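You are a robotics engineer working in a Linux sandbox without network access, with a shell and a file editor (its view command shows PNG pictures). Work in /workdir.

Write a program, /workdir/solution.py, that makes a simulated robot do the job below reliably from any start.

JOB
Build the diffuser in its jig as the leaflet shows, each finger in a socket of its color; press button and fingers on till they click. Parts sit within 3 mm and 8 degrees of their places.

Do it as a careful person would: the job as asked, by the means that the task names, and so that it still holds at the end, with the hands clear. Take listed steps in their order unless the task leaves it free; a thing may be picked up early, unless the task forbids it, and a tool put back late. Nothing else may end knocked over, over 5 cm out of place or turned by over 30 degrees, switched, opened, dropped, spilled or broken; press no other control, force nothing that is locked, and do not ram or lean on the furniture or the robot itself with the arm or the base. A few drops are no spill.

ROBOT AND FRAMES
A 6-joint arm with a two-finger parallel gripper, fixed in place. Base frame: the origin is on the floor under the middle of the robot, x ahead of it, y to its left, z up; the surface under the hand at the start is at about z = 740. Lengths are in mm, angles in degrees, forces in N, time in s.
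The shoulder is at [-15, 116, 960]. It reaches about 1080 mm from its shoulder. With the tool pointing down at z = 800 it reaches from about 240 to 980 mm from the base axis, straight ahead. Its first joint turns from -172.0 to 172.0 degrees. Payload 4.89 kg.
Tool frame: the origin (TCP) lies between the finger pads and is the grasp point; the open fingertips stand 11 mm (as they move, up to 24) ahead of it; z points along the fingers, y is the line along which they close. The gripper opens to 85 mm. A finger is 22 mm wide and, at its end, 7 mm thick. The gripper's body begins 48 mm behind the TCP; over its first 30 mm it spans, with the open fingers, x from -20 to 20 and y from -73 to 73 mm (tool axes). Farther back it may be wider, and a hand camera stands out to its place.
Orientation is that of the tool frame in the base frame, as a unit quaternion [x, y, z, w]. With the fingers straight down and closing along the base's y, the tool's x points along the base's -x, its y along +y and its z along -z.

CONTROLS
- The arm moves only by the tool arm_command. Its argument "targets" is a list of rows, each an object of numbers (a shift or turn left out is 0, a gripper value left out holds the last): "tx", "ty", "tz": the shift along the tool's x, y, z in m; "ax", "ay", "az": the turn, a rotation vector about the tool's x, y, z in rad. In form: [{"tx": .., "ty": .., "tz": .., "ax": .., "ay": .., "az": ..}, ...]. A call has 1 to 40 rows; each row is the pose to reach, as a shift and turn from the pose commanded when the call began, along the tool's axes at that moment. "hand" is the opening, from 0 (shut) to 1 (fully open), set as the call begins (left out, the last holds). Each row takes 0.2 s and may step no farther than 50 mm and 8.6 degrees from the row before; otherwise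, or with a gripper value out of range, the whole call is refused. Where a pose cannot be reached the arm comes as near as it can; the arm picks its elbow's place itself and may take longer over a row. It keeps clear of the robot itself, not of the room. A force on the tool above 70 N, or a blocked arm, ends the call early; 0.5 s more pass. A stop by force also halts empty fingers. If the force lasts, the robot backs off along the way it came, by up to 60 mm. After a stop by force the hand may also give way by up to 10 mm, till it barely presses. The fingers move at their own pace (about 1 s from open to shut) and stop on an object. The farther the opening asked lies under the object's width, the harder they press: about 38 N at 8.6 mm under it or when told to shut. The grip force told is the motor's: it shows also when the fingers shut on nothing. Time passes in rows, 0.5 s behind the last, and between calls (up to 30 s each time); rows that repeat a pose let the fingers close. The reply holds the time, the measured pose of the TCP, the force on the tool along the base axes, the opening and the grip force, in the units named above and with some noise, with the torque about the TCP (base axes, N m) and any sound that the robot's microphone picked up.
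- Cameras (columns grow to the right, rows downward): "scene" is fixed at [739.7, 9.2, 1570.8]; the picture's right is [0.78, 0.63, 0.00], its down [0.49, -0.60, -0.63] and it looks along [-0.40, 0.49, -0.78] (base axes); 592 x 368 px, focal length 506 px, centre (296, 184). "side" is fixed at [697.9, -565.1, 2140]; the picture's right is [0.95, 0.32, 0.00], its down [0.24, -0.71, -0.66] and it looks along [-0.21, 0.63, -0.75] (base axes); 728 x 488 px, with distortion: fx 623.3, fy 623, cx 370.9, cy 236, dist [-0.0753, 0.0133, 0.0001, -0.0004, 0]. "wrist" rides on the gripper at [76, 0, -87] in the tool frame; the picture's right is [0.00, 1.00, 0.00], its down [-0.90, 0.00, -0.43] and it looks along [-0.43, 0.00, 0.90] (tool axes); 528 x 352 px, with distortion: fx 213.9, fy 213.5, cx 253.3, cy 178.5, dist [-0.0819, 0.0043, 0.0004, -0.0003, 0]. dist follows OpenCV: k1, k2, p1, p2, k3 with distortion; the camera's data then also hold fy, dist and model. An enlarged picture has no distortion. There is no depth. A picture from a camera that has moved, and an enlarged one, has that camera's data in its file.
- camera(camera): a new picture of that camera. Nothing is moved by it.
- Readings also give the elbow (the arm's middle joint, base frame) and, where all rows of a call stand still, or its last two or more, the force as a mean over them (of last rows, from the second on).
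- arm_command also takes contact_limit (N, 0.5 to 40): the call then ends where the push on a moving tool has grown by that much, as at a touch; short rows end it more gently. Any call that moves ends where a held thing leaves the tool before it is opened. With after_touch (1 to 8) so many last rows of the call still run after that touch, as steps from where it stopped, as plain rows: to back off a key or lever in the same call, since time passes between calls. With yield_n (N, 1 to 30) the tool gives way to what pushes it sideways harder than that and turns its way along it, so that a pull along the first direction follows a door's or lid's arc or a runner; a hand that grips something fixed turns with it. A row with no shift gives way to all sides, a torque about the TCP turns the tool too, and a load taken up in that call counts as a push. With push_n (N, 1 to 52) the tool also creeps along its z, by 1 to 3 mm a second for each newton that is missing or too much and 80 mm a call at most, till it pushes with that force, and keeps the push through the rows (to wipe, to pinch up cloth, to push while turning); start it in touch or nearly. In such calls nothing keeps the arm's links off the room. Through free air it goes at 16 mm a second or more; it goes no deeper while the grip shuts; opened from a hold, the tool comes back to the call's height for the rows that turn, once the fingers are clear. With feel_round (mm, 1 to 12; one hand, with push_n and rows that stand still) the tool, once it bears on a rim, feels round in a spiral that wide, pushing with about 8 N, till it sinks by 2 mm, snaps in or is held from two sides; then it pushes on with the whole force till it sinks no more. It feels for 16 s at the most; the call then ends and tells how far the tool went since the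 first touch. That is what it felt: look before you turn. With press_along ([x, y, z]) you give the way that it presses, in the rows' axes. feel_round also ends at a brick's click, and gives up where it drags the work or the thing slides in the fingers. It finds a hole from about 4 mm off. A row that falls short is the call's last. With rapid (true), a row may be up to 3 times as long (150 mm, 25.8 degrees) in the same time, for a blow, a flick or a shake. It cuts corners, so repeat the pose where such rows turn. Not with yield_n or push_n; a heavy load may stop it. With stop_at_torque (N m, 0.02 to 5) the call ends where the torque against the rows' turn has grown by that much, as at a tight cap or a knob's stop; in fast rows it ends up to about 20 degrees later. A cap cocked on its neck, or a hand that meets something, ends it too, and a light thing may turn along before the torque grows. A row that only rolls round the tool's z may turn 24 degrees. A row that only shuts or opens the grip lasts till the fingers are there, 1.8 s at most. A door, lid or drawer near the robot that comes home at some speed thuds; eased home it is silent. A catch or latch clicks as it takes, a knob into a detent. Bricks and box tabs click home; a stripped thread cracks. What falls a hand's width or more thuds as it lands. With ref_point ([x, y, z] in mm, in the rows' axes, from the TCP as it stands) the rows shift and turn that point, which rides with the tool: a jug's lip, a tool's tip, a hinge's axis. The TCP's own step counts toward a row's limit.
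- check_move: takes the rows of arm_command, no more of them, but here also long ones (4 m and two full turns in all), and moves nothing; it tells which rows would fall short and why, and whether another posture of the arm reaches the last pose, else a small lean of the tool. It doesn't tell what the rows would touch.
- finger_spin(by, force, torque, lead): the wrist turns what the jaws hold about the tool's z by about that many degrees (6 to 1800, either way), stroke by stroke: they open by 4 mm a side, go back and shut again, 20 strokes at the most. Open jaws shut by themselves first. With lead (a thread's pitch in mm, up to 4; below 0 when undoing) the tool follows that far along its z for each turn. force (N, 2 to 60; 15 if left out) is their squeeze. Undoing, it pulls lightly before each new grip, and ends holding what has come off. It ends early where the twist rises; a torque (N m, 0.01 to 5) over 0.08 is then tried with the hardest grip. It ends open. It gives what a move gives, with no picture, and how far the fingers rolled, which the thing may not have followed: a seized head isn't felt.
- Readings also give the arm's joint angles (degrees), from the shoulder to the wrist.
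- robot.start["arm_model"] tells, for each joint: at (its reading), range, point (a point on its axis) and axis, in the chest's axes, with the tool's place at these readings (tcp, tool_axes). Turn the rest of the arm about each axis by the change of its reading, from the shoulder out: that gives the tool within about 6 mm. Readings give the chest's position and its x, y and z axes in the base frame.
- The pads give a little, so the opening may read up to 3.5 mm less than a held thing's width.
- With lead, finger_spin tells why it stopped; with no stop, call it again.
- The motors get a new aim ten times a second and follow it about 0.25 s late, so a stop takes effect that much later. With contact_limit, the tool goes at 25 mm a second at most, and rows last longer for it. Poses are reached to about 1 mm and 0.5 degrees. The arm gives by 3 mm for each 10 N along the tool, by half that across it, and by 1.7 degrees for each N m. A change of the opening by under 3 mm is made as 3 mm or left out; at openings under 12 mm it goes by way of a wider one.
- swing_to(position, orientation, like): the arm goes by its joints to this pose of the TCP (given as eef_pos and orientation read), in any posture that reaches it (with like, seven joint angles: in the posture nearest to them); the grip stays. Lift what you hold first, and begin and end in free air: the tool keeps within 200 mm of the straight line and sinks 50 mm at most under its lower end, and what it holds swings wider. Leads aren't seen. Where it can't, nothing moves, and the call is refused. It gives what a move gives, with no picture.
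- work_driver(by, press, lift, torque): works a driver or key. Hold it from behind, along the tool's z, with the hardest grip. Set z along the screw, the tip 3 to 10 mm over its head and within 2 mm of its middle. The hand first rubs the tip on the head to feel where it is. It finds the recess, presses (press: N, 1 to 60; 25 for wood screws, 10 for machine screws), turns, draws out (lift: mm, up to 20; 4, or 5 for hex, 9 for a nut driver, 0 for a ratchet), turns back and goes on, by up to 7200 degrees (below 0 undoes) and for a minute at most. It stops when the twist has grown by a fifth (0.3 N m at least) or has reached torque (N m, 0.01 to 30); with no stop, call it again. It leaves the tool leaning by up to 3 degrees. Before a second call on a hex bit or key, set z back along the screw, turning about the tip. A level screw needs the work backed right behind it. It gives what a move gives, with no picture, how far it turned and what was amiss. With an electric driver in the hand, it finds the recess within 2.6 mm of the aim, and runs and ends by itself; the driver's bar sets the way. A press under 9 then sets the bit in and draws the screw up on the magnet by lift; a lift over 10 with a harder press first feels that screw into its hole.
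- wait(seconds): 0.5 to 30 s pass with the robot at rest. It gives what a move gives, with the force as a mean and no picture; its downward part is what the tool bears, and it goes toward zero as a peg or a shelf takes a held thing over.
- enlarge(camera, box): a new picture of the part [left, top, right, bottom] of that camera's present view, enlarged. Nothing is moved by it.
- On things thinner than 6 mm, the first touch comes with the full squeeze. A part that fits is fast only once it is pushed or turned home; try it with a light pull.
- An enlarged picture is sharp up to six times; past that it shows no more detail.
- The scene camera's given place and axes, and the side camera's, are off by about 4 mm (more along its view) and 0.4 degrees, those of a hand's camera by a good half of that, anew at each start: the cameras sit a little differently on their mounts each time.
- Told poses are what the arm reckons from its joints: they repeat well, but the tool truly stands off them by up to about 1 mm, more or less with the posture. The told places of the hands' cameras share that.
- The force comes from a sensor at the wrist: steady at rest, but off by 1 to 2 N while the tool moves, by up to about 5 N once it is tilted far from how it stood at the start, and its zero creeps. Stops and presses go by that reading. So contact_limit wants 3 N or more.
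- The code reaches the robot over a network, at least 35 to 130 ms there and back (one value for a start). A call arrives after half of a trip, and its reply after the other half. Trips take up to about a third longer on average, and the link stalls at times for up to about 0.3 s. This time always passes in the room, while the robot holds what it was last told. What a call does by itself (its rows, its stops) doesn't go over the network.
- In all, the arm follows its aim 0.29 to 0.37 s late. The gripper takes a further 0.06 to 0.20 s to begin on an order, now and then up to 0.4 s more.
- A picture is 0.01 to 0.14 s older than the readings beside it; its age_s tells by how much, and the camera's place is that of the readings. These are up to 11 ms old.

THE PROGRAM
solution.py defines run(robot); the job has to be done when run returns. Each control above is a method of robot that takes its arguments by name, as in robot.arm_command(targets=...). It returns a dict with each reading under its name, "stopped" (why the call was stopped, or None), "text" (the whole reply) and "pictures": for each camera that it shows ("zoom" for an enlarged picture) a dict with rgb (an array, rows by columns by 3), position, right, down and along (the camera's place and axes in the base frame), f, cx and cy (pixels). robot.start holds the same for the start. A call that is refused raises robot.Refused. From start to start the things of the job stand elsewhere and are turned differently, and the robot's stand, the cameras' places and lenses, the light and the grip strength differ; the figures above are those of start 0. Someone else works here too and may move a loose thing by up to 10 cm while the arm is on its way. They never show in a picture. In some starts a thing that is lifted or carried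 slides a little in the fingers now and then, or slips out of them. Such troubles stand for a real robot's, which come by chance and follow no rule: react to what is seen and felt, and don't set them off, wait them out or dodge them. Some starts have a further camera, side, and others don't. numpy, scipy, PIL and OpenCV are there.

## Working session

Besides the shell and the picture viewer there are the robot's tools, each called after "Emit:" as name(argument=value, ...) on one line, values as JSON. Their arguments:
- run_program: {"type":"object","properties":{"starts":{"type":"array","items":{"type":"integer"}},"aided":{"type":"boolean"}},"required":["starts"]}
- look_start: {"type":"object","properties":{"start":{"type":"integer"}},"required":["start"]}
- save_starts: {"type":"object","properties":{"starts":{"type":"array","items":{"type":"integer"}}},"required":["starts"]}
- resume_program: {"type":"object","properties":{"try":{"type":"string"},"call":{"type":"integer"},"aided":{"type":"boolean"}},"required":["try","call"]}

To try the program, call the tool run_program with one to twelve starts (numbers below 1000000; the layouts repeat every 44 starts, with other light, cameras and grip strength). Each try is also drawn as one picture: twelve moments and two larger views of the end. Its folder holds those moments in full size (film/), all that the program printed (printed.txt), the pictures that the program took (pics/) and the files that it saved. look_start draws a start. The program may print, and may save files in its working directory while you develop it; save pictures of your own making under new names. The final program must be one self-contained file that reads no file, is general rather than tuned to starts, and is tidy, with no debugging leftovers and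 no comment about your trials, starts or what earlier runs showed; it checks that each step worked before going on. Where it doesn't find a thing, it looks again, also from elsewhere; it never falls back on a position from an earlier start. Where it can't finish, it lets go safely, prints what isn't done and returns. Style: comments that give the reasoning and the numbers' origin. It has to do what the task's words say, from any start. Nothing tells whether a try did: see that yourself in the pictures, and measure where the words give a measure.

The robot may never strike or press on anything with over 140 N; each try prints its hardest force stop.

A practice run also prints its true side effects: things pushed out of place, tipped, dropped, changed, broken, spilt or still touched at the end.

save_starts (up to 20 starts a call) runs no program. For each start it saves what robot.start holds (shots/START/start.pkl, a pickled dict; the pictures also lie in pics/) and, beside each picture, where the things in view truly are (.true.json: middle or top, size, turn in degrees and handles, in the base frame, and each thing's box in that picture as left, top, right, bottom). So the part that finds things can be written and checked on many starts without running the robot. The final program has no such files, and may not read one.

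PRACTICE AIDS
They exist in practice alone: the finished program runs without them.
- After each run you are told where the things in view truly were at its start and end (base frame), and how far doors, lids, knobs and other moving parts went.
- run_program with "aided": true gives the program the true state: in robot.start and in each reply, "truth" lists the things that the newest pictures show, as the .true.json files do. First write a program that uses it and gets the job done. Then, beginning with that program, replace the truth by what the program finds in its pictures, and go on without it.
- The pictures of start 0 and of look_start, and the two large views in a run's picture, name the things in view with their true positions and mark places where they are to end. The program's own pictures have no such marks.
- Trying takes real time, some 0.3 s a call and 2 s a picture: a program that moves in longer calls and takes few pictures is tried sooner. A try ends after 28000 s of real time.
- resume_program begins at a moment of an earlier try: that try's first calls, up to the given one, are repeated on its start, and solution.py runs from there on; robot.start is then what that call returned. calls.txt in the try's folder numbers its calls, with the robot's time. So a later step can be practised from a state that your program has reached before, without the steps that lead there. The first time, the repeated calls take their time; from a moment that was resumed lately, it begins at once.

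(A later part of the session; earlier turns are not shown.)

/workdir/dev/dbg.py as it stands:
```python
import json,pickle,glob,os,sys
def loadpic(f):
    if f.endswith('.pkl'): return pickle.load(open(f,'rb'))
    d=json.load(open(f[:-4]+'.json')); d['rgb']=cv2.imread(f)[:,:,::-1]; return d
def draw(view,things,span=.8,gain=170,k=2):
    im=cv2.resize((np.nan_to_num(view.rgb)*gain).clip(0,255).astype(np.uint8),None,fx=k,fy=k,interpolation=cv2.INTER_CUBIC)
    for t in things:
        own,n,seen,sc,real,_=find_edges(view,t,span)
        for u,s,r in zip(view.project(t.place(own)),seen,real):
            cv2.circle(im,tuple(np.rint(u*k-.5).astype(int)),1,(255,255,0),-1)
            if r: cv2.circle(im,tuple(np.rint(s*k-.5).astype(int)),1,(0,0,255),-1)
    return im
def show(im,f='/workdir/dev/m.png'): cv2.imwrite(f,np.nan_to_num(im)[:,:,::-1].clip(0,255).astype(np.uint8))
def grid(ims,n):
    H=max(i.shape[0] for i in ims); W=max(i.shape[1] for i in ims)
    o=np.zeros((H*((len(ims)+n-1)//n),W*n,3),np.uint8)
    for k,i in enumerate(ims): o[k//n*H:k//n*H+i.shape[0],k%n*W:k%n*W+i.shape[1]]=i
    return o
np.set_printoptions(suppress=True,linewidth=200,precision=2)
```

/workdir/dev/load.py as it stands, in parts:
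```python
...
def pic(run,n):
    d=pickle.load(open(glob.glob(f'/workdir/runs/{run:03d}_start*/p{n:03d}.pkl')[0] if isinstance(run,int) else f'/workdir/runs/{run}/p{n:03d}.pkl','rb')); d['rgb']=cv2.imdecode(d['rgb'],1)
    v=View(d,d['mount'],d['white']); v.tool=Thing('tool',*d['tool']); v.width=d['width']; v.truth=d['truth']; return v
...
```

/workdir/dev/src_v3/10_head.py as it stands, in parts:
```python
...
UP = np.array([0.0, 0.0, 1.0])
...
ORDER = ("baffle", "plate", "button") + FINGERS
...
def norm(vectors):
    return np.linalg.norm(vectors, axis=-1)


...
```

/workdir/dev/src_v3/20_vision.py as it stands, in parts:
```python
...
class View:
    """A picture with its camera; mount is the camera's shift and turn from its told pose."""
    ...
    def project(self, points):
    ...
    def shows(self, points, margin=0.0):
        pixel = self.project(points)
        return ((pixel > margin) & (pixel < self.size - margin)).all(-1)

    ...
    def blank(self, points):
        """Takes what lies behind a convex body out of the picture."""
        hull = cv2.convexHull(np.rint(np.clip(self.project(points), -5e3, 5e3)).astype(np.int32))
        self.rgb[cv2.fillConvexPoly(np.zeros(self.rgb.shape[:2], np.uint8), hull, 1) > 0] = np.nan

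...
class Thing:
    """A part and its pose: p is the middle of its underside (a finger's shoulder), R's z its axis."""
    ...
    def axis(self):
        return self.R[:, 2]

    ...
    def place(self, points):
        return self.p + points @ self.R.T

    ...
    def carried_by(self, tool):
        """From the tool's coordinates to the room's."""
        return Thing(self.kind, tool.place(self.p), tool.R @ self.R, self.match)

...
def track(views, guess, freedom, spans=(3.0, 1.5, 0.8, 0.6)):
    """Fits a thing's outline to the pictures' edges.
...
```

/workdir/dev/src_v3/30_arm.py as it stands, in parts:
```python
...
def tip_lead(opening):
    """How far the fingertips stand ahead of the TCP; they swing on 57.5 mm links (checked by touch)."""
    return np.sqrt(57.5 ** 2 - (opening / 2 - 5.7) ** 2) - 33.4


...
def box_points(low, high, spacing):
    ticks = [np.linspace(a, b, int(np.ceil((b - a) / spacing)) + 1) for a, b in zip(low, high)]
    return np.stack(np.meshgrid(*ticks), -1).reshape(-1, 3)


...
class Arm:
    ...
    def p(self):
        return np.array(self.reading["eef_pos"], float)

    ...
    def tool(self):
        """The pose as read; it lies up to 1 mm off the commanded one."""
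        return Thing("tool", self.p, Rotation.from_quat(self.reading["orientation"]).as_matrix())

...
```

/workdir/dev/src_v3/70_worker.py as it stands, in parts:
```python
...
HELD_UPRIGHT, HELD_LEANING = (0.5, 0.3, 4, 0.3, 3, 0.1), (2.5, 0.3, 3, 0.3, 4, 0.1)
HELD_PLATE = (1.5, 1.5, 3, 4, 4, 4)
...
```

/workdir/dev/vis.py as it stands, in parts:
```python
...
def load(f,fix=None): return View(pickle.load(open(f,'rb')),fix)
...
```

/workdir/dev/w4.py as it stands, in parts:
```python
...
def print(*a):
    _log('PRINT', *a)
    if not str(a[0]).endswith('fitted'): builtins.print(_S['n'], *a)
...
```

```bash
cd /workdir; cat dev/src/25_*.py
```

```text
# ------------------------------------------------- spotting things from afar

def spot_rack(view, table, robot_at):
    """The rack, a 2 x 3 grid of holes in a board paler than its mat, or None."""
    middle = view.p + view.R[:, 2] * (table + RACK_TOP - view.p[2]) / view.R[2, 2]
    step = max(0.8, 0.7 * view.depth(middle) / view.focal[0])
    rgb, points = view.from_above(middle, 400 * step, step)
    spots = np.reshape([patch.mean(0) for patch in blobs(dark_spots(rgb, points, 24, 0.75), points, 35, 260)], (-1, 3))
    board = np.array([(x, y, RACK_TOP) for x in (-33, 0, 33) for y in (-60, -25, 25, 60)])
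    around = np.array([(x, y, 0) for x in (-56, 0, 56) for y in (-82, -25, 25, 82) if x or abs(y) > 80])
    best, best_score = None, 0.0
    for a, b in zip(*np.nonzero(abs(norm(spots[:, None] - spots) - 50) < 4)):
        R = turn((bearing(spots[b] - spots[a]) - 90) * UP)
        if R[:, 1] @ (spots[a] - robot_at) < 0:     # its y axis is the one that leads away from the robot
            continue
        for hole in RACK_HOLES[:4]:
            rack = Thing("rack", spots[a] - R @ hole, R)
            gaps = norm(rack.place(RACK_HOLES)[:, None] - spots)
            hits = gaps.min(1) < 5
            if hits.sum() < 4:                      # fingers may stand in a hole or two
                continue
            pale, dim = (np.nan_to_num(view.sample(view.project(rack.place(grid))[None])[0, :, 1])
                         for grid in (board, around))
            contrast = np.percentile(pale, 20) / (np.median(dim) + 1e-3)
            score = hits.sum() + min(contrast, 2)
            if contrast > 1.25 and score > best_score:
                seen, own = spots[gaps.argmin(1)][hits], RACK_HOLES[hits]
                twist = np.sum(((seen - seen.mean(0)) @ [1, 1j, 0]) * np.conj((own - own.mean(0)) @ [1, 1j, 0]))
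                R_fit = turn(np.degrees(np.angle(twist)) * UP)
                best, best_score = Thing("rack", seen.mean(0) - R_fit @ own.mean(0), R_fit), score
    return best


def spot_plates(rgb, points, floor):
    """Plates, by their ring of pink and teal sockets 40 mm apart."""
    rings = {colour: np.reshape([patch.mean(0) for patch in blobs(purity(rgb, colour) > 0.1, points, 70, 340)], (-1, 3))
             for colour in FINGERS}
    found = []
    for pink in rings["pink"]:
        for teal in rings["teal"][abs(norm(rings["teal"] - pink) - SOCKET_CIRCLE) < 4]:
            for side in (120, -120):
                angle = bearing(teal - pink) + side
                plate = Thing("plate", level(pink - SOCKET_CIRCLE * heading(angle), floor), turn(angle * UP))
                hits = sum(norm((rings[socket_colour(k)] - plate.place(socket_offset(k)))[:, :2]).min() < 6
                           for k in range(6))
                if hits >= 4 and all(norm(other.p - plate.p) > 30 for other in found):
                    found.append(plate)
    return found


@lru_cache(maxsize=None)
def finger_stencil(colour, angle):
    """A lying finger from above at 1 px a mm, shoulder in the middle: positive on it, negative round it."""
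    shape = np.zeros((81, 81), np.uint8)
    finger = lying_finger(colour, np.zeros(3), angle, 0.0)
    for points, _ in MODELS[colour]:
        corners = np.rint((finger.place(points)[:, :2] + 40) * 16).astype(np.int32)
        cv2.fillConvexPoly(shape, cv2.convexHull(corners), 1, shift=4)
    border = cv2.dilate(shape, disc(3)) - shape
    return ((shape - 0.6 * border) / shape.sum()).astype(np.float32)


def spot_fingers(rgb, points, colour, floor, least=0.55):
    """Lying fingers in a top view at 1 px a mm. A patch may hold several that touch."""
    labels, _ = ndimage.label(purity(rgb, colour) > 0.12)
    found = []
    for number, window in enumerate(ndimage.find_objects(labels), 1):
        window = tuple(slice(max(side.start - 5, 0), side.stop + 5) for side in window)
        mask, places = (labels[window] == number).astype(np.float32), points[window]
        while 150 < mask.sum() < 1900:      # from half a short finger to three long ones
            scores = [cv2.filter2D(mask, -1, finger_stencil(colour, angle), borderType=cv2.BORDER_CONSTANT)
                      for angle in range(0, 360, 10)]
            k, row, column = np.unravel_index(np.argmax(scores), np.shape(scores))
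            if scores[k][row, column] < least:
                break
            found.append(lying_finger(colour, places[row, column], 10 * k, floor))
            mask[distance_to(found[-1], places) < 2] = 0
    return found


def spot_strays(rgb, points, floor, smallest):
    """Patches of a finger's colour of any shape; each is taken for a finger on its peg for now."""
    return [Thing(colour, level(patch.mean(0), floor + PEG), np.eye(3)) for colour in FINGERS
            for patch in blobs(ndimage.binary_opening(purity(rgb, colour) > 0.12, disc(2)), points, smallest, 1200)]


def socket_filled(view, socket):
    """An empty socket has a dark mouth in its coloured ring; a finger covers it."""
    mouth, ring = (np.nanmedian(tone(view.sample(view.project(socket.place(lathe([(0, radius)])))[None]), socket.kind))
                   for radius in (1.0, SOCKET_RING - 1))
    return bool(mouth > 0.4 * ring)


def spot_standing_fingers(view, holes):
    """Fingers that stand in these holes: their colour shows all along the axis."""
    found = []
    for hole in holes:
        for colour in FINGERS:
            pixels = view.project(hole + np.linspace(0, FINGER_TOP[colour], 8)[:, None] * UP)
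            if np.mean(purity(view.sample(pixels[None]), colour) > 0.12) > 0.8:
                found.append(Thing(colour, hole, np.eye(3)))
    return found


def round_blobs(mask, points, smallest, largest):
    return [patch.mean(0) for patch in blobs(mask, points, smallest, largest)
            if norm(patch - patch.mean(0)).max() < 1.6 * np.sqrt(len(patch) / np.pi)]


def spot_buttons(rgb, points, floor):
    """The button is darker than the bench. Its gloss can be as bright as the mat, but is grey."""
    smooth = cv2.GaussianBlur(np.nan_to_num(rgb), (0, 0), 1.0)
    green = smooth[..., 1] / (smooth.mean(-1) + 0.01) - 1      # about 0.09 on the mat
    mat = cv2.morphologyEx(green, cv2.MORPH_CLOSE, disc(20))
    grey = (mat > 0.05) & (green < 0.4 * mat) & (smooth[..., 1] < 0.8) & np.isfinite(rgb[..., 1])
    mask = ndimage.binary_opening(ndimage.binary_fill_holes(dark_spots(rgb, points, 40, 0.6) | grey), disc(7))
    mask = ndimage.binary_propagation(ndimage.binary_erosion(mask & (abs(green) < 0.05), disc(4)), mask=mask)
    return [Thing("button", level(middle, floor), np.eye(3)) for middle in round_blobs(mask, points, 280, 800)]


def spot_baffles(rgb, points, floor):
    """The baffle shows best by its dark bore (64 mm2) in a pale hub."""
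    colourless = np.maximum(purity(rgb, "pink"), purity(rgb, "teal")) < 0.12
    mask = dark_spots(rgb, points, 13, 0.5) & ndimage.binary_erosion(colourless, disc(4))
    return [Thing("baffle", level(middle, floor), np.eye(3)) for middle in round_blobs(mask, points, 30, 100)]


def box_distance(excess):
    """Signed distance from a box, given by how much points exceed it along each axis."""
    return norm(np.maximum(excess, 0)) + np.minimum(excess.max(-1), 0)


def distance_to(thing, points):
    own = thing.own(points)
    r, z = norm(own[..., :2]), own[..., 2]
    return np.min([box_distance(np.stack([np.maximum(r - outer, inner - r) if inner else r - outer,
                                          np.maximum(bottom - z, z - top)], -1))
                   for bottom, top, inner, outer in SOLIDS[thing.kind]], axis=0)


def solid_points(thing):
    return thing.place(lathe([(z, outer) for bottom, top, _, outer in SOLIDS[thing.kind] for z in (bottom, top)])[::3])
```

```bash
cd /workdir; cat dev/src/40_*.py dev/src/60_*.py
```

```text
# --------------------------------------------------------------- the bench

# The station's frame lies under the jig: x to the right, y away from the robot.
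JIG_FROM_RACK = np.array([-150.0, 50.0, 0.0])
LEGS, LEG_TOP = np.array([59 * heading(angle) for angle in (0, 90, 180, 270)]), 74.0
# What the hand keeps off, as corners of boxes: the rack, the neighbours' work (hair rollers
# and their taller heater on the left, a folding brush on the right), and the jig's legs.
BRUSH = np.array([(315, -70, -99), (425, 5, 24)])
KEEP_OFF = [((109, -116, -99), (191, 16, RACK_TOP)), ((-900, -165, -99), (-243, 200, 68)),
            ((-900, -165, -99), (-415, 200, 140)), BRUSH,
            *((leg - (7, 7, 99), leg + (7, 7, LEG_TOP)) for leg in LEGS)]
# The leaflets stand behind the mat and lean back by 35 degrees. Until the foot of the
# diffuser's has been seen, and for the neighbours', the mat's edge plus 25 mm stands for it.
LEAFLET_FOOT, LEAFLET_LEAN, LEAFLET_TOP, LEAFLET_HALF = 149.0, np.radians(35), 275.0, 185.0
# Where parts are sought: between the neighbours, from the bench's edge to the leaflets.
PARTS_LEFT, PARTS_RIGHT, PARTS_FRONT = -240.0, 420.0, -430.0
TALLEST = 140.0


def sits_at(part, home, slack=1.0):
    """The task's measure, 3 mm and 8 degrees. The plate repeats every 120 degrees; all else is round.

    A picture from above tells height only by size, to about 3 mm, so that is allowed for.
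    """
    turned = wrap(bearing(part.R[:, 0]) - bearing(home.R[:, 0]), 120) * (part.kind == "plate")
    return (norm((part.p - home.p) * [1, 1, 0.5]) < 3 * slack
            and max(angle_between(part.axis, home.axis), abs(turned)) < 8 * slack)


class Bench:
    """What stands where, and how much room that leaves."""

    def __init__(self, rack):
        self.rack = rack
        self.table = float(rack.p[2])
        self.station = Thing("station", rack.place(JIG_FROM_RACK), rack.R)
        self.bowl = Thing("bowl", self.station.p, rack.R)
        self.loose, self.built = [], []
        self.mirages = []                   # things that looked like parts only from afar
        self.foot = (0.0, LEAFLET_FOOT)     # the leaflet's foot, as slope and offset of a line

    @property
    def holes(self):
        return self.rack.place(RACK_HOLES)

    def fitted(self, kind):
        return [part for part in self.built if part.kind == kind]

    def known(self, kind):
        return [part for part in self.loose if part.kind == kind]

    def missing(self, kind):
        """How many parts of a kind are still to be fitted."""
        return (3 if kind in FINGERS else 1) - len(self.fitted(kind))

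    def next_kind(self):
        return next((kind for kind in ORDER if self.missing(kind)), None)

    def home(self, kind):
        """The place of a part on the post. The leaflet's top view has a pink socket toward the reader."""
        return Thing(kind, self.bowl.p + SEAT[kind] * UP, self.station.R @ turn(-90 * UP))

    def socket(self, index):
        """The place of a finger that is home."""
        plate = self.fitted("plate")[0]
        return Thing(socket_colour(index), plate.place(socket_offset(index) + PLATE_FACE * UP), plate.R)

    def open_sockets(self, colour):
        sockets = [self.socket(index) for index in range(6) if socket_colour(index) == colour]
        return [socket for socket in sockets if all(norm(finger.p - socket.p) > 15 for finger in self.fitted(colour))]

    def socket_under(self, finger):
        """The open socket that a loose finger stands in, clicked or not; or None."""
        return next((socket for socket in self.open_sockets(finger.kind) if sits_at(finger, socket, 2)), None)

    def on_jig(self, point):
        return norm((point - self.bowl.p)[:2]) < RIM_RADIUS and point[2] > self.table + SEAT["baffle"]

    def floor_at(self, point):
        """The height of what a thing there rests on: face plate, rack or bench."""
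        on_rack = (abs(self.rack.own(point)[:2]) < RACK_HALF).all()
        return self.table + (FACE_HOME if self.on_jig(point) else RACK_TOP * on_rack)

    def rests_plainly(self, finger):
        """Is it all on the bench, or all on the rack? Only then one picture tells its pose."""
        floors = {self.floor_at(finger.place(height * UP)) for height in (-PEG, FINGER_TOP[finger.kind])}
        return len(floors) == 1 and not self.on_jig(finger.middle)

    def leaflet_foot(self, x):
        foot = np.polyval(self.foot, x)
        return np.where(abs(x) < LEAFLET_HALF, foot, np.clip(foot, LEAFLET_FOOT - 20, LEAFLET_FOOT))

    def room(self, points, ignore=None):
        """The least distance from points to anything but the bench top."""
        own = self.station.own(points)
        slope = (self.leaflet_foot(own[:, 0]) - own[:, 1]) * np.cos(LEAFLET_LEAN) + own[:, 2] * np.sin(LEAFLET_LEAN)
        gaps = [np.maximum(slope, own[:, 2] - LEAFLET_TOP).min()]
        near = own[:, 2] < max(TALLEST + 30, own[:, 2].min() + 30)
        own, points = own[near], points[near]
        gaps += [box_distance(np.maximum(low - own, own - high)).min() for low, high in KEEP_OFF]
        gaps += [distance_to(thing, points).min() for thing in [self.bowl] + self.built + self.loose
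                 if thing is not ignore]
        return min(gaps)

    def find_leaflet(self, view):
        """Its foot is the nearest thin dark line across the bare bench behind the mat."""
        x, y = np.meshgrid(np.arange(-150.0, 151, 4), np.arange(125.0, 250))
        feet = []
        for slope in np.arange(-0.3, 0.31, 0.01):
            green = view.sample(view.project(self.station.place(np.stack([x, y + slope * x, 0 * x], -1))))[..., 1]
            darkness = np.median(np.nan_to_num(1 - green[6:] / green[:-6]), axis=1)
            peaks = np.nonzero((darkness > 0.12) & (darkness >= ndimage.maximum_filter1d(darkness, 5)))[0]
            if len(peaks):
                feet.append((darkness[peaks[0]], slope, y[peaks[0] + 6, 0]))
        if feet:
            _, slope, offset = max(feet)
            self.foot = (slope, offset - 5)     # the printed frame, 4 mm in, may have been taken for it

    def behind_jig(self, eye, points):
        """Which points the jig, or what is built on it, hides from an eye. It is taken in slices."""
        slices = [(self.bowl.p, height, radius) for height, radius in
                  ((10, 42), (28, 42), (48, 44), (62, 55), (78, 63), (RIM_TOP, 63))]
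        slices += [(leg, height, 9) for leg in self.station.place(LEGS) for height in (12, 30, 48, 66)]
        slices += [(self.bowl.p, height, 49) for height in (105, 123)] * (len(self.built) > 3)
        start = points @ [1, 1j, 0]
        drift = (eye @ [1, 1j, 0] - start) / (eye[2] - points[..., 2])
        return np.any([abs(start + drift * (self.table + height - points[..., 2]) - centre @ [1, 1j, 0]) < radius
                       for centre, height, radius in slices], axis=0)

    def hidden_share(self, eye, points):
        return 0.0 if self.on_jig(points.mean(0)) else self.behind_jig(eye, points).mean()

    def in_sight(self, view, points):
        """Which points of the search area a picture shows; the fingertips cut in under its middle."""
        local, own = (points - view.p) @ view.R, self.station.own(points)[..., :2]
        on_brush = ((own > BRUSH[0, :2] - 10) & (own < BRUSH[1, :2] + 10)).all(-1)      # it is teal, too
        # The leaflets show pink and teal pictures from about 20 mm above their foot on.
        x, y = np.moveaxis(own, -1, 0)
        in_area = (x > PARTS_LEFT) & (x < PARTS_RIGHT) & (y > PARTS_FRONT) & (y < self.leaflet_foot(x) + 14)
        return (view.shows(points) & (local[..., 1] < TIP_LINE * local[..., 2]) & in_area & ~on_brush
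                & ~self.behind_jig(view.p, points))

    def spot(self, view, centre, half):
        """Rough poses of the loose parts in a picture, and of the fingers' colours that are left over."""
        def top_view(height, explained):
            rest = view.without(map(solid_points, explained))
            rgb, points = rest.from_above(level(centre, self.table + height), half, 1.0)
            rgb[~self.in_sight(view, points)] = np.nan
            return rgb, points

        found = spot_standing_fingers(view, self.holes[self.in_sight(view, self.holes)])
        if self.missing("plate"):
            found += spot_plates(*top_view(FINGER_RADIUS, []), self.table)
        low = top_view(FINGER_RADIUS, found)
        others = [part for colour in FINGERS for part in spot_fingers(*low, colour, self.table)]
        if self.missing("button"):
            others += spot_buttons(*low, self.table)
        if self.missing("baffle"):      # the rack's holes look like its bore
            others += [part for part in spot_baffles(*top_view(25, found), self.table)
                       if norm((self.holes - part.p)[:, :2]).min() > 12]
        # A loose plate that is only partly in the picture would pass for strays.
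        strays = [] if self.missing("plate") else spot_strays(*top_view(FINGER_RADIUS, found + others), self.table, 70)
        for part in others + strays:
            part.p[2] += self.floor_at(part.middle) - self.table
        return found + others, strays

    def update(self, view, centre, half):
        """Replaces what was known of the part of the bench that the picture shows."""
        found, strays = self.spot(view, centre, half)

        def outdated(part):
            points = solid_points(part)
            return (self.in_sight(view, points).all() and (abs(points - centre)[:, :2] < half).all()
                    or any(new.kind == part.kind and distance_to(new, part.middle) < 3 for new in found))

        self.loose = [part for part in self.loose if not outdated(part)]
        self.add(found)
        self.add_strays(strays)

    def add(self, parts):
        for part in parts:
            if all(part.kind != ghost.kind or norm(part.middle - ghost.middle) > 8 for ghost in self.mirages):
                self.loose.append(part)

    def add_strays(self, strays):
        """Colour close to a known finger is a piece of that finger."""
        for stray in strays:
            if all(distance_to(part, stray.p) > 12 for part in self.known(stray.kind)):
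                self.add([stray])

    def colours_on_jig(self, ring_colours=FINGERS):
        """The points of each fitted finger, and of the socket rings."""
        rings = [self.socket(index) for index in range(6 * len(self.fitted("plate")))]
        return ([solid_points(part) for part in self.built if part.kind in FINGERS]
                + [ring.place(lathe([(0, SOCKET_RING)])) for ring in rings if ring.kind in ring_colours])

    def update_jig(self, view):
        """Measures bowl and plate anew, as they are loose in the jig, and notes what lies on the plate."""
        bare = view.without(self.colours_on_jig(()), 0)
        bowl = track([bare], self.bowl, STANDING)
        if bowl.match < 0.4:
            raise Setback("the bowl is not seen upright in its jig")
        self.bowl = Thing("bowl", level(bowl.p, self.table), self.bowl.R)
        self.loose = [part for part in self.loose if not self.on_jig(part.middle)]
        for before in self.fitted("plate"):
            seen = track([bare], before, (3, 3, 0.5, 0.1, 0.1, 6))
            if seen.match < 0.4:
                raise Setback("the face plate is not seen in the bowl")
            plate = Thing("plate", level(seen.p, before.p[2]), turn(bearing(seen.R[:, 0]) * UP))
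            self.built[1:] = [plate] + [part.seen_from(before).carried_by(plate) for part in self.built[2:]]
            self.spot_on_plate(view, plate.place(PLATE_FACE * UP))

    def spot_on_plate(self, view, face):
        def top_view(explained):
            rgb, points = view.without(explained).from_above(face + FINGER_RADIUS * UP, RIM_RADIUS, 1.0)
            rgb[norm((points - face)[..., :2]) > RIM_RADIUS - 2] = np.nan
            return rgb, points

        if self.missing("button"):
            buttons = spot_buttons(*top_view(self.colours_on_jig()), face[2])
            return self.add([part for part in buttons if norm(part.p - face) > 20])
        # A lying finger fills nine tenths of its stencil; a ring with a finger standing in it, two thirds.
        with_rings = top_view(self.colours_on_jig(()))
        lying = [part for colour in FINGERS for part in spot_fingers(*with_rings, colour, face[2], 0.76)]
        self.add(lying)
        standing = [socket for colour in FINGERS for socket in self.open_sockets(colour) if socket_filled(view, socket)]
        rest = top_view(self.colours_on_jig() + [solid_points(part) for part in lying])
        self.add_strays(standing + spot_strays(*rest, face[2], 40))

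    def spot_on_post(self, view, kind):
        """A part that slipped out of the hand may have come down over the post by itself."""
        guesses = [self.home(kind)]
        if kind == "plate":
            guesses = spot_plates(*view.from_above(guesses[0].place(PLATE_FACE * UP), 75, 1.0), guesses[0].p[2])
        return [part for part in (track([view], guess, ON_POST[kind]) for guess in guesses) if part.match > 0.6]


# ---------------------------------------------------------- the hand's camera

CREAM = np.array([1.12, 1.08, 1.0])     # the rack's colour against the bench's white


class Eyes:
    """Takes pictures with the hand's camera, corrected for its mount and colour cast."""

    def __init__(self, robot, arm):
        self.robot, self.arm = robot, arm
        self.mount, self.white = np.zeros(6), np.full(3, 170.0)
        self.lens = View(robot.start["pictures"]["wrist"])      # kept in tool coordinates
        self.lens.p, self.lens.R = CAMERA_AT, arm.tool.R.T @ self.lens.R
        self.offsets = []

    def view(self, reply):
        """The told camera place can stand 2 mm off the told tool, the same way in any pose.

        Turning the hand would double that error, so it is taken out; the mean is free of noise.
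        """
        self.arm.reading = {**self.arm.reading, **reply}
        picture, = reply["pictures"].values()
        self.offsets.append(picture["position"] - self.arm.tool.place(CAMERA_AT))
        return View({**picture, "position": picture["position"] - np.mean(self.offsets, 0)}, self.mount, self.white)

    def whole(self):
        return self.view(self.robot.camera(camera="wrist"))

    def zoom(self, points, lowest_row=np.inf):
        """An enlargement round the points; past six times it would show no more."""
        pixels = self.lens.project(self.arm.tool.own(points))
        pixels = np.clip(pixels, 0, np.minimum(self.lens.size, (np.inf, lowest_row)))
        low, high = pixels.min(0), pixels.max(0)
        half = self.lens.size / 2 * np.clip(((high - low + 8) / self.lens.size).max(), 1 / 6, 1)
        middle = np.clip((low + high) / 2, half, self.lens.size - half)
        box = np.rint(np.r_[middle - half, middle + half]).astype(int).tolist()
        return self.view(self.robot.enlarge(camera="wrist", box=box))

    def patch(self, centre, radius):
        """A picture of the bench round a point."""
        return self.zoom(centre + lathe([(0, radius)]), self.lens.centre[1] + TIP_LINE * self.lens.focal[1])

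    def close_up(self, thing, rim=5.0):
        """A picture of a thing, with the hand's own fingers blanked out."""
        view = self.zoom(swollen(solid_points(thing), rim))
        gap, tip = self.arm.width / 2 - 0.8, tip_lead(self.arm.width) + 0.8
        for low, high in (((-12, gap, tip - 40), (12, gap + 17, tip)), ((-20, gap + 2, -60), (20, gap + 34, tip - 40))):
            for side in (1, -1):
                view.blank(self.arm.tool.place(box_points(low, high, 99) * [1, side, 1]))
        return view

    def balance(self, view, rack):
        board = view.from_above(rack.p + RACK_TOP * UP, 30, 2.0)[0]
        self.white = self.white * np.nanmedian(board, axis=(0, 1)) / CREAM

    @staticmethod
    def sight_holes(view, rack):
        """The numbers of the rack's open holes in a picture, and their pixels."""
        rgb, points = view.from_above(rack.p + RACK_TOP * UP, 80, 0.5)
        spots = [patch.mean(0) for patch in blobs(dark_spots(rgb, points, 20, 0.75), points, 55, 130)]
        holes, sighted = rack.place(RACK_HOLES), {}
        for spot in spots:
            number = int(norm(holes - spot).argmin())
            hole = track([view], Thing("hole", spot, np.eye(3)), STANDING, (1.5, 0.8, 0.6))
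            if norm(holes[number] - spot) < 15 and hole.match > 0.8:
                sighted[number] = view.project(hole.p)
        return sighted

    def calibrate(self, sightings, rack):
        """Solves for the mount and the rack's pose so that all pictures agree on the holes."""
        def errors(values):
            holes = rack.moved(np.r_[values[6:9], 0, 0, values[9]]).place(RACK_HOLES)
            misses = []
            for view, sighted in sightings:
                view.remount(values[:6])
                misses += [(view.project(holes[k]) - pixel) * view.depth(holes[k]) / view.focal
                           for k, pixel in sighted.items()]
            # Holes are found to 0.2 mm; the task gives the mount as off by about 2.5 mm and 0.25 degrees.
            return np.r_[np.ravel(misses) / 0.2, values / [2.5, 2.5, 4, 0.25, 0.25, 0.25, 30, 30, 10, 10]]

        fit = least_squares(errors, np.r_[self.mount, np.zeros(4)], loss="soft_l1", f_scale=2.0)
        self.mount = fit.x[:6]
        return rack.moved(np.r_[fit.x[6:9], 0, 0, fit.x[9]]), 0.2 * np.sqrt(np.mean(fit.fun[:-10] ** 2))
```

```bash
cd /workdir; sed -n 80,200p dev/wrap.py; echo ------; cat dev/drop.py; echo -----; cat dev/res.py; echo ----; cat dev/load.py; echo ----; cat dev/t26.py | head -40; ls runs | wc -l; ls runs/*/log.txt | wc -l; df -h /workdir | tail -1
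```

```text
    _init(self, robot); _S['job'] = self
Job.__init__ = _init2
_run = run
def run(robot):
    try: _run(_Robot(robot))
    except Exception: builtins.print(traceback.format_exc()[-1200:])
    _log('ratios', sorted(_S.get('sf', [])))
------

# ---- development only: deliberate drops at random moments of a carry
import random as _random
_travel = Worker.travel
_D = {'rng': None, 'n': 0}
def _travel2(self, goal):
    if _D['rng'] is None: _D['rng'] = _random.Random(int(np.asarray(self.robot.start['pictures']['wrist']['rgb']).sum()))
    rng = _D['rng']
    if self.held and goal is not None and self.held.kind in DROP_KINDS and _D['n'] < DROP_MAX and rng.random() < DROP_P:
        corners = self.planner.route(self.arm.pose, goal, self.arm.opening, self.held)
        poses, last = [], self.arm.pose
        for corner in corners:
            if norm(corner.p - last.p) + abs(corner.yaw - last.yaw) + abs(corner.tilt - last.tilt) > 0.5:
                poses += last.line_to(corner, 35) + [corner] * 2; last = corner
        if len(poses) > 3:
            k = rng.randrange(1, len(poses)); _D['n'] += 1
            self.arm.send(poses[:k] + [poses[k - 1]]); self.check_grip()
            w = self.arm.opening; lost = self.held.carried_by(self.arm.tool)
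            builtins.print(_S['n'], 'DROP', lost.kind, self.bench.station.own(lost.p).round(), 'tilt', round(angle_between(lost.axis, UP)))
            _log('DROP', lost.kind, self.bench.station.own(lost.p).round())
            self.arm.set_hand(w + 6); self.arm.set_hand(0); self.arm.opening = w; self.check_grip()
    return _travel(self, goal)
Worker.travel = _travel2
-----

# ---- development only: go on from a saved state
def _resume(self):
    d = pickle.load(open(RES_STATE, 'rb')); pic = pickle.load(open(RES_PIC, 'rb'))
    b = Bench(Thing('rack', *d['rack'])); b.loose = [Thing(*x) for x in d['loose']]; b.built = [Thing(*x) for x in d['built']]; b.foot = d['foot']; b.bowl.p = d['bowl']
    self.bench = b; self.planner = Planner(self.arm.linkage, b); self.eyes.mount, self.eyes.white = pic['mount'], pic['white']
    while kind := self.bench.next_kind():
        self.persist(self.fit_finger if kind in FINGERS else self.fit_on_post, kind)
        print(f"{NAMES[kind]} fitted")
    self.persist(self.inspect)
Job.build = _resume
_run3 = run
def run(robot):
    s0 = pickle.load(open(RES_START, 'rb'))
    class R:
        start = dict(s0, **{k: v for k, v in robot.start.items() if k != 'pictures'}); Refused = robot.Refused
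        def __getattr__(s, n): return getattr(robot, n)
    _e = Eyes.__init__
    def e2(self, r, arm):
        keep = arm.reading; arm.reading = s0; _e(self, r, arm); arm.reading = keep
    Eyes.__init__ = e2
    _run3(R())
----
import glob
for _f in sorted(glob.glob('/workdir/dev/src/*.py'))+['/workdir/dev/dbg.py']: exec(compile(open(_f).read(),_f,'exec'))
import time
def truth_of(i):
    th={}
    for f in glob.glob(f'/workdir/shots/{i}/pics/*.true.json'):
        for t in json.load(open(f))['things']: th[(t['name'],tuple(t['centre']))]=t
    return list(th.values())
KIND={v:k for k,v in NAMES.items()}; KIND['center button']='button'
def true_thing(t):
    k=KIND[t['name']]; c=np.array(t['centre'],float)
    if k in FINGERS:
        mid=(FINGER_TOP[k]-8)/2
        if t['tilt']<30: return Thing(k,c-mid*UP,np.eye(3))
        a=t['yaw']+TIPOFF; return lying_finger(k,c-mid*heading(a),a,740.)
    return Thing(k,level(c,740),turn((t['yaw']+30)*UP))
TIPOFF=0
def bowl_of(th):
    for n,o in (('diffuser bowl',[0,0,0]),('lamp lens',[277,-97,0]),('red gift box lid flap',[6,333,0])):
        for t in th:
            if t['name']==n: return level(np.array(t['centre'])+o,740)
def scene(i,rng=None):
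    s=pickle.load(open(f'/workdir/shots/{i}/start.pkl','rb')); th=truth_of(i); B=bowl_of(th)
    if B is None: B=level({4:(526,626),8:(526,555),9:(456,696),13:(562,590),16:(491,590)}[i],740)
    R=turn(-45*UP); b=Bench(Thing('rack',B-R@JIG_FROM_RACK,R))
    for t in th:
        if t['name'] in KIND:
            t=dict(t)
            if rng is not None: t['yaw']=rng.uniform(0,360)
            b.loose.append(true_thing(t))
    return s,b,Planner(Linkage(s),b)
def build(b,n):
    b.built=[Thing(k,b.bowl.p+SEAT[k]*UP,turn(225*UP)) for k in ('baffle','plate','button')]
    b.built+=[Thing(socket_colour(k),b.built[1].place(socket_offset(k)+8*UP),np.eye(3)) for k in (0,2,4,1,3,5)[:n]]
def pic(run,n):
    d=pickle.load(open(glob.glob(f'/workdir/runs/{run:03d}_start*/p{n:03d}.pkl')[0] if isinstance(run,int) else f'/workdir/runs/{run}/p{n:03d}.pkl','rb')); d['rgb']=cv2.imdecode(d['rgb'],1)
    v=View(d,d['mount'],d['white']); v.tool=Thing('tool',*d['tool']); v.width=d['width']; v.truth=d['truth']; return v
def state(run,n=None):
    fs=sorted(glob.glob(f'/workdir/runs/{run}/s[0-9]*.pkl')); f=fs[-1] if n is None else [f for f in fs if int(f[-7:-4])<=n][-1]
    d=pickle.load(open(f,'rb')); b=Bench(Thing('rack',*d['rack'])); b.loose=[Thing(*x) for x in d['loose']]; b.built=[Thing(*x) for x in d.get('built',[])]; b.foot=d.get('foot',b.foot); b.bowl.p=d.get('bowl',b.bowl.p); return b
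def ortho(v,b,us,vs,h=0,step=1.):
    u,w=np.meshgrid(np.arange(*us,step),np.arange(vs[1],vs[0],-step)); P=b.station.place(np.stack([u,w,0*u+h],-1))
    return (np.nan_to_num(v.sample(v.project(P)))*200).clip(0,255).astype(np.uint8)
def raw(v,g=200): return (np.nan_to_num(v.rgb)*g).clip(0,255).astype(np.uint8)
----
exec(open('/workdir/dev/load.py').read())
import collections
from multiprocessing import Pool
def cls(P,f):
    g=P.choose_grip(f)
    return 'none' if g is None else 'roll' if g.stroke is not None else 'direct' if not g.shifting else 'shift' if P.grip_margin(f,g,0)>=SCANT else 'tight'
def job(k):
    rng=np.random.default_rng(k)
    i=rng.integers(20); s,b,P=scene(i,rng); b.loose=[]; b.foot=(rng.uniform(-.09,.09),185); build(b,k%6)
    fs=[]
    for n in range(int(sys.argv[3])):
      for _ in range(999):
        c=FINGERS[rng.integers(2)]; a=rng.uniform(0,360)
        m=b.station.place(np.array([rng.uniform(-200,260),rng.uniform(-160,135),0])) if not fs else level(fs[0].middle,740)+rng.uniform(10,45)*heading(rng.uniform(0,360))
        f=lying_finger(c,m-MIDDLE[c]*heading(a),a,740.)
        r=b.room(f.place(lathe(FINGER_BODY[c]+FINGER_PEG[c])[::3]))
        if r>0 and (fs or r<15 and norm(m-b.bowl.p)>80) and (not fs or b.room(f.place(np.outer(np.linspace(-4,20,9),UP)))>7): break
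      fs.append(f); b.loose.append(f)
    t=time.time(); c0=cls(P,fs[0]); t=time.time()-t
    c1=[cls(P,f) for f in fs[1:]] if c0 in('none','tight') else []
    return c0,tuple(c1),t,(k,i,b.station.own(fs[0].middle)[:2].round())
C=collections.Counter(); T=[]
for c0,c1,t,d in Pool(int(sys.argv[1])).map(job,range(int(sys.argv[2])),3):
    C[(c0,)+c1]+=1; T.append(t)
    if c0=='none' and set(c1)<={'none'}: print(d)
print(dict(C),np.percentile(T,[50,90,99,100]))
106
67
/dev/vda        252G  6.8G   75G   9% /
```

```bash
cd /workdir/dev; cat dbg.py | head -30; nproc; cat > t27.py <<'E'
exec(open('/workdir/dev/load.py').read())
import collections, re
from multiprocessing import Pool
def job(f):
    d=pickle.load(open(f,'rb'))
    if not d.get('held'): return None
    run,n=f.split('/')[-2],int(f[-7:-4]); v=pic(run,n)
    held=Thing(*d['held']); exp=held.carried_by(v.tool)
    if v.focal[0]<500: return None
    gap, tip = v.width / 2 - 0.8, tip_lead(v.width) + 0.8
    for low, high in (((-12, gap, tip - 40), (12, gap + 17, tip)), ((-20, gap + 2, -60), (20, gap + 34, tip - 40))):
        for side in (1, -1): v.blank(v.tool.place(box_points(low, high, 99) * [1, side, 1]))
    if not v.shows(exp.middle) or norm(v.project(exp.middle)-v.size/2)>150: return None
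    sw=abs(held.axis[2])<0.9
    fr=HELD_PLATE if exp.kind=='plate' else HELD_LEANING if sw else HELD_UPRIGHT
    try: near, far = (track([v], exp, fr, spans) for spans in ((1.5, 0.8, 0.6), (6, 3, 1.5, 0.8, 0.6)))
    except Exception as e: return None
    return exp.kind,sw,round(max(near.match,far.match),2),run,n
fs=[f for f in sorted(glob.glob('/workdir/runs/*/p[0-9]*.pkl')) if int(f.split('/')[-2][:3])>=8]
R=[r for r in Pool(4).map(job,fs,20) if r]
for k in ORDER:
    for sw in (0,1):
        x=sorted([r[2:] for r in R if r[0]==k and r[1]==sw])
        if x: print(k,sw,len(x),'median',x[len(x)//2][0],x[:8])
E
time python3 t27.py
```

```text
import json,pickle,glob,os,sys
def loadpic(f):
    if f.endswith('.pkl'): return pickle.load(open(f,'rb'))
    d=json.load(open(f[:-4]+'.json')); d['rgb']=cv2.imread(f)[:,:,::-1]; return d
def draw(view,things,span=.8,gain=170,k=2):
    im=cv2.resize((np.nan_to_num(view.rgb)*gain).clip(0,255).astype(np.uint8),None,fx=k,fy=k,interpolation=cv2.INTER_CUBIC)
    for t in things:
        own,n,seen,sc,real,_=find_edges(view,t,span)
        for u,s,r in zip(view.project(t.place(own)),seen,real):
            cv2.circle(im,tuple(np.rint(u*k-.5).astype(int)),1,(255,255,0),-1)
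            if r: cv2.circle(im,tuple(np.rint(s*k-.5).astype(int)),1,(0,0,255),-1)
    return im
def show(im,f='/workdir/dev/m.png'): cv2.imwrite(f,np.nan_to_num(im)[:,:,::-1].clip(0,255).astype(np.uint8))
def grid(ims,n):
    H=max(i.shape[0] for i in ims); W=max(i.shape[1] for i in ims)
    o=np.zeros((H*((len(ims)+n-1)//n),W*n,3),np.uint8)
    for k,i in enumerate(ims): o[k//n*H:k//n*H+i.shape[0],k%n*W:k%n*W+i.shape[1]]=i
    return o
np.set_printoptions(suppress=True,linewidth=200,precision=2)
2
baffle 0 50 median 0.9 [(0.83, '018_start60', 44), (0.83, '019_start88', 43), (0.85, '029_start69', 42), (0.86, '014_start4', 42), (0.86, '016_start45', 41), (0.86, '016_start46', 42), (0.86, '024_start100', 41), (0.87, '023_start94', 41)]
button 0 47 median 0.95 [(0.83, '029_start135', 106), (0.85, '018_start59', 90), (0.87, '019_start88', 79), (0.89, '016_start45', 81), (0.89, '016_start47', 102), (0.91, '015_start62', 74), (0.91, '016_start46', 82), (0.91, '019_start91', 79)]
pink 0 136 median 0.91 [(0.65, '029_start142', 128), (0.67, '015_start57', 113), (0.67, '029_start150', 124), (0.69, '014_start6', 124), (0.7, '024_start99', 150), (0.7, '034_start29', 282), (0.71, '015_start44', 113), (0.71, '018_start56', 186)]
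pink 1 180 median 1.0 [(0.85, '018_start60', 324), (0.86, '019_start90', 142), (0.89, '018_start58', 147), (0.9, '024_start102', 99), (0.92, '014_start4', 173), (0.92, '029_start69', 96), (0.93, '024_start101', 112), (0.94, '017_start53', 195)]
teal 0 156 median 1.0 [(0.0, '018_start58', 498), (0.0, '018_start58', 751), (0.0, '018_start58', 898), (0.44, '018_start58', 382), (0.7, '016_start46', 733), (0.83, '018_start58', 769), (0.86, '019_start96', 374), (0.88, '018_start58', 712)]
teal 1 151 median 1.0 [(0.47, '014_start3', 299), (0.53, '024_start100', 423), (0.76, '014_start6', 283), (0.78, '024_start99', 431), (0.79, '029_start69', 241), (0.81, '015_start57', 339), (0.81, '029_start135', 356), (0.84, '014_start3', 258)]
real	0m39.575s
user	0m51.600s
sys	0m3.076s
```

```bash
cd /workdir/dev; cat > t28.py <<'E'
exec(open('/workdir/dev/load.py').read())
ims=[]
for run,n in (('018_start58',498),('018_start58',751),('018_start58',382),('014_start3',299),('024_start100',423),('029_start142',128)):
    v=pic(run,n); d=pickle.load(open(f'/workdir/runs/{run}/p{n:03d}.pkl','rb')); exp=Thing(*d['held']).carried_by(v.tool)
    ims.append(draw(v,[exp],k=1))
show(grid(ims,3))
# the wedged button
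d=loadpic('/workdir/runs/036_start42/pics/101_zoom.png'); v=View(d,white=np.full(3,170.))
tool=Thing('tool',np.array([455.9,625.0,908.2]),Rotation.from_quat([-0.421, 0.907, 0.003, 0.004]).as_matrix())
exp=Thing('button',tool.p-27*UP,np.eye(3)); w=20.4
gap, tip = w / 2 - 0.8, tip_lead(w) + 0.8
for low, high in (((-12, gap, tip - 40), (12, gap + 17, tip)), ((-20, gap + 2, -60), (20, gap + 34, tip - 40))):
    for side in (1, -1): v.blank(tool.place(box_points(low, high, 99) * [1, side, 1]))
print([track([v], exp, HELD_UPRIGHT, spans).match for spans in ((1.5, 0.8, 0.6), (6, 3, 1.5, 0.8, 0.6))])
E
python3 t28.py
```

```text
[0.10204081632653061, 0.1702127659574468]
```

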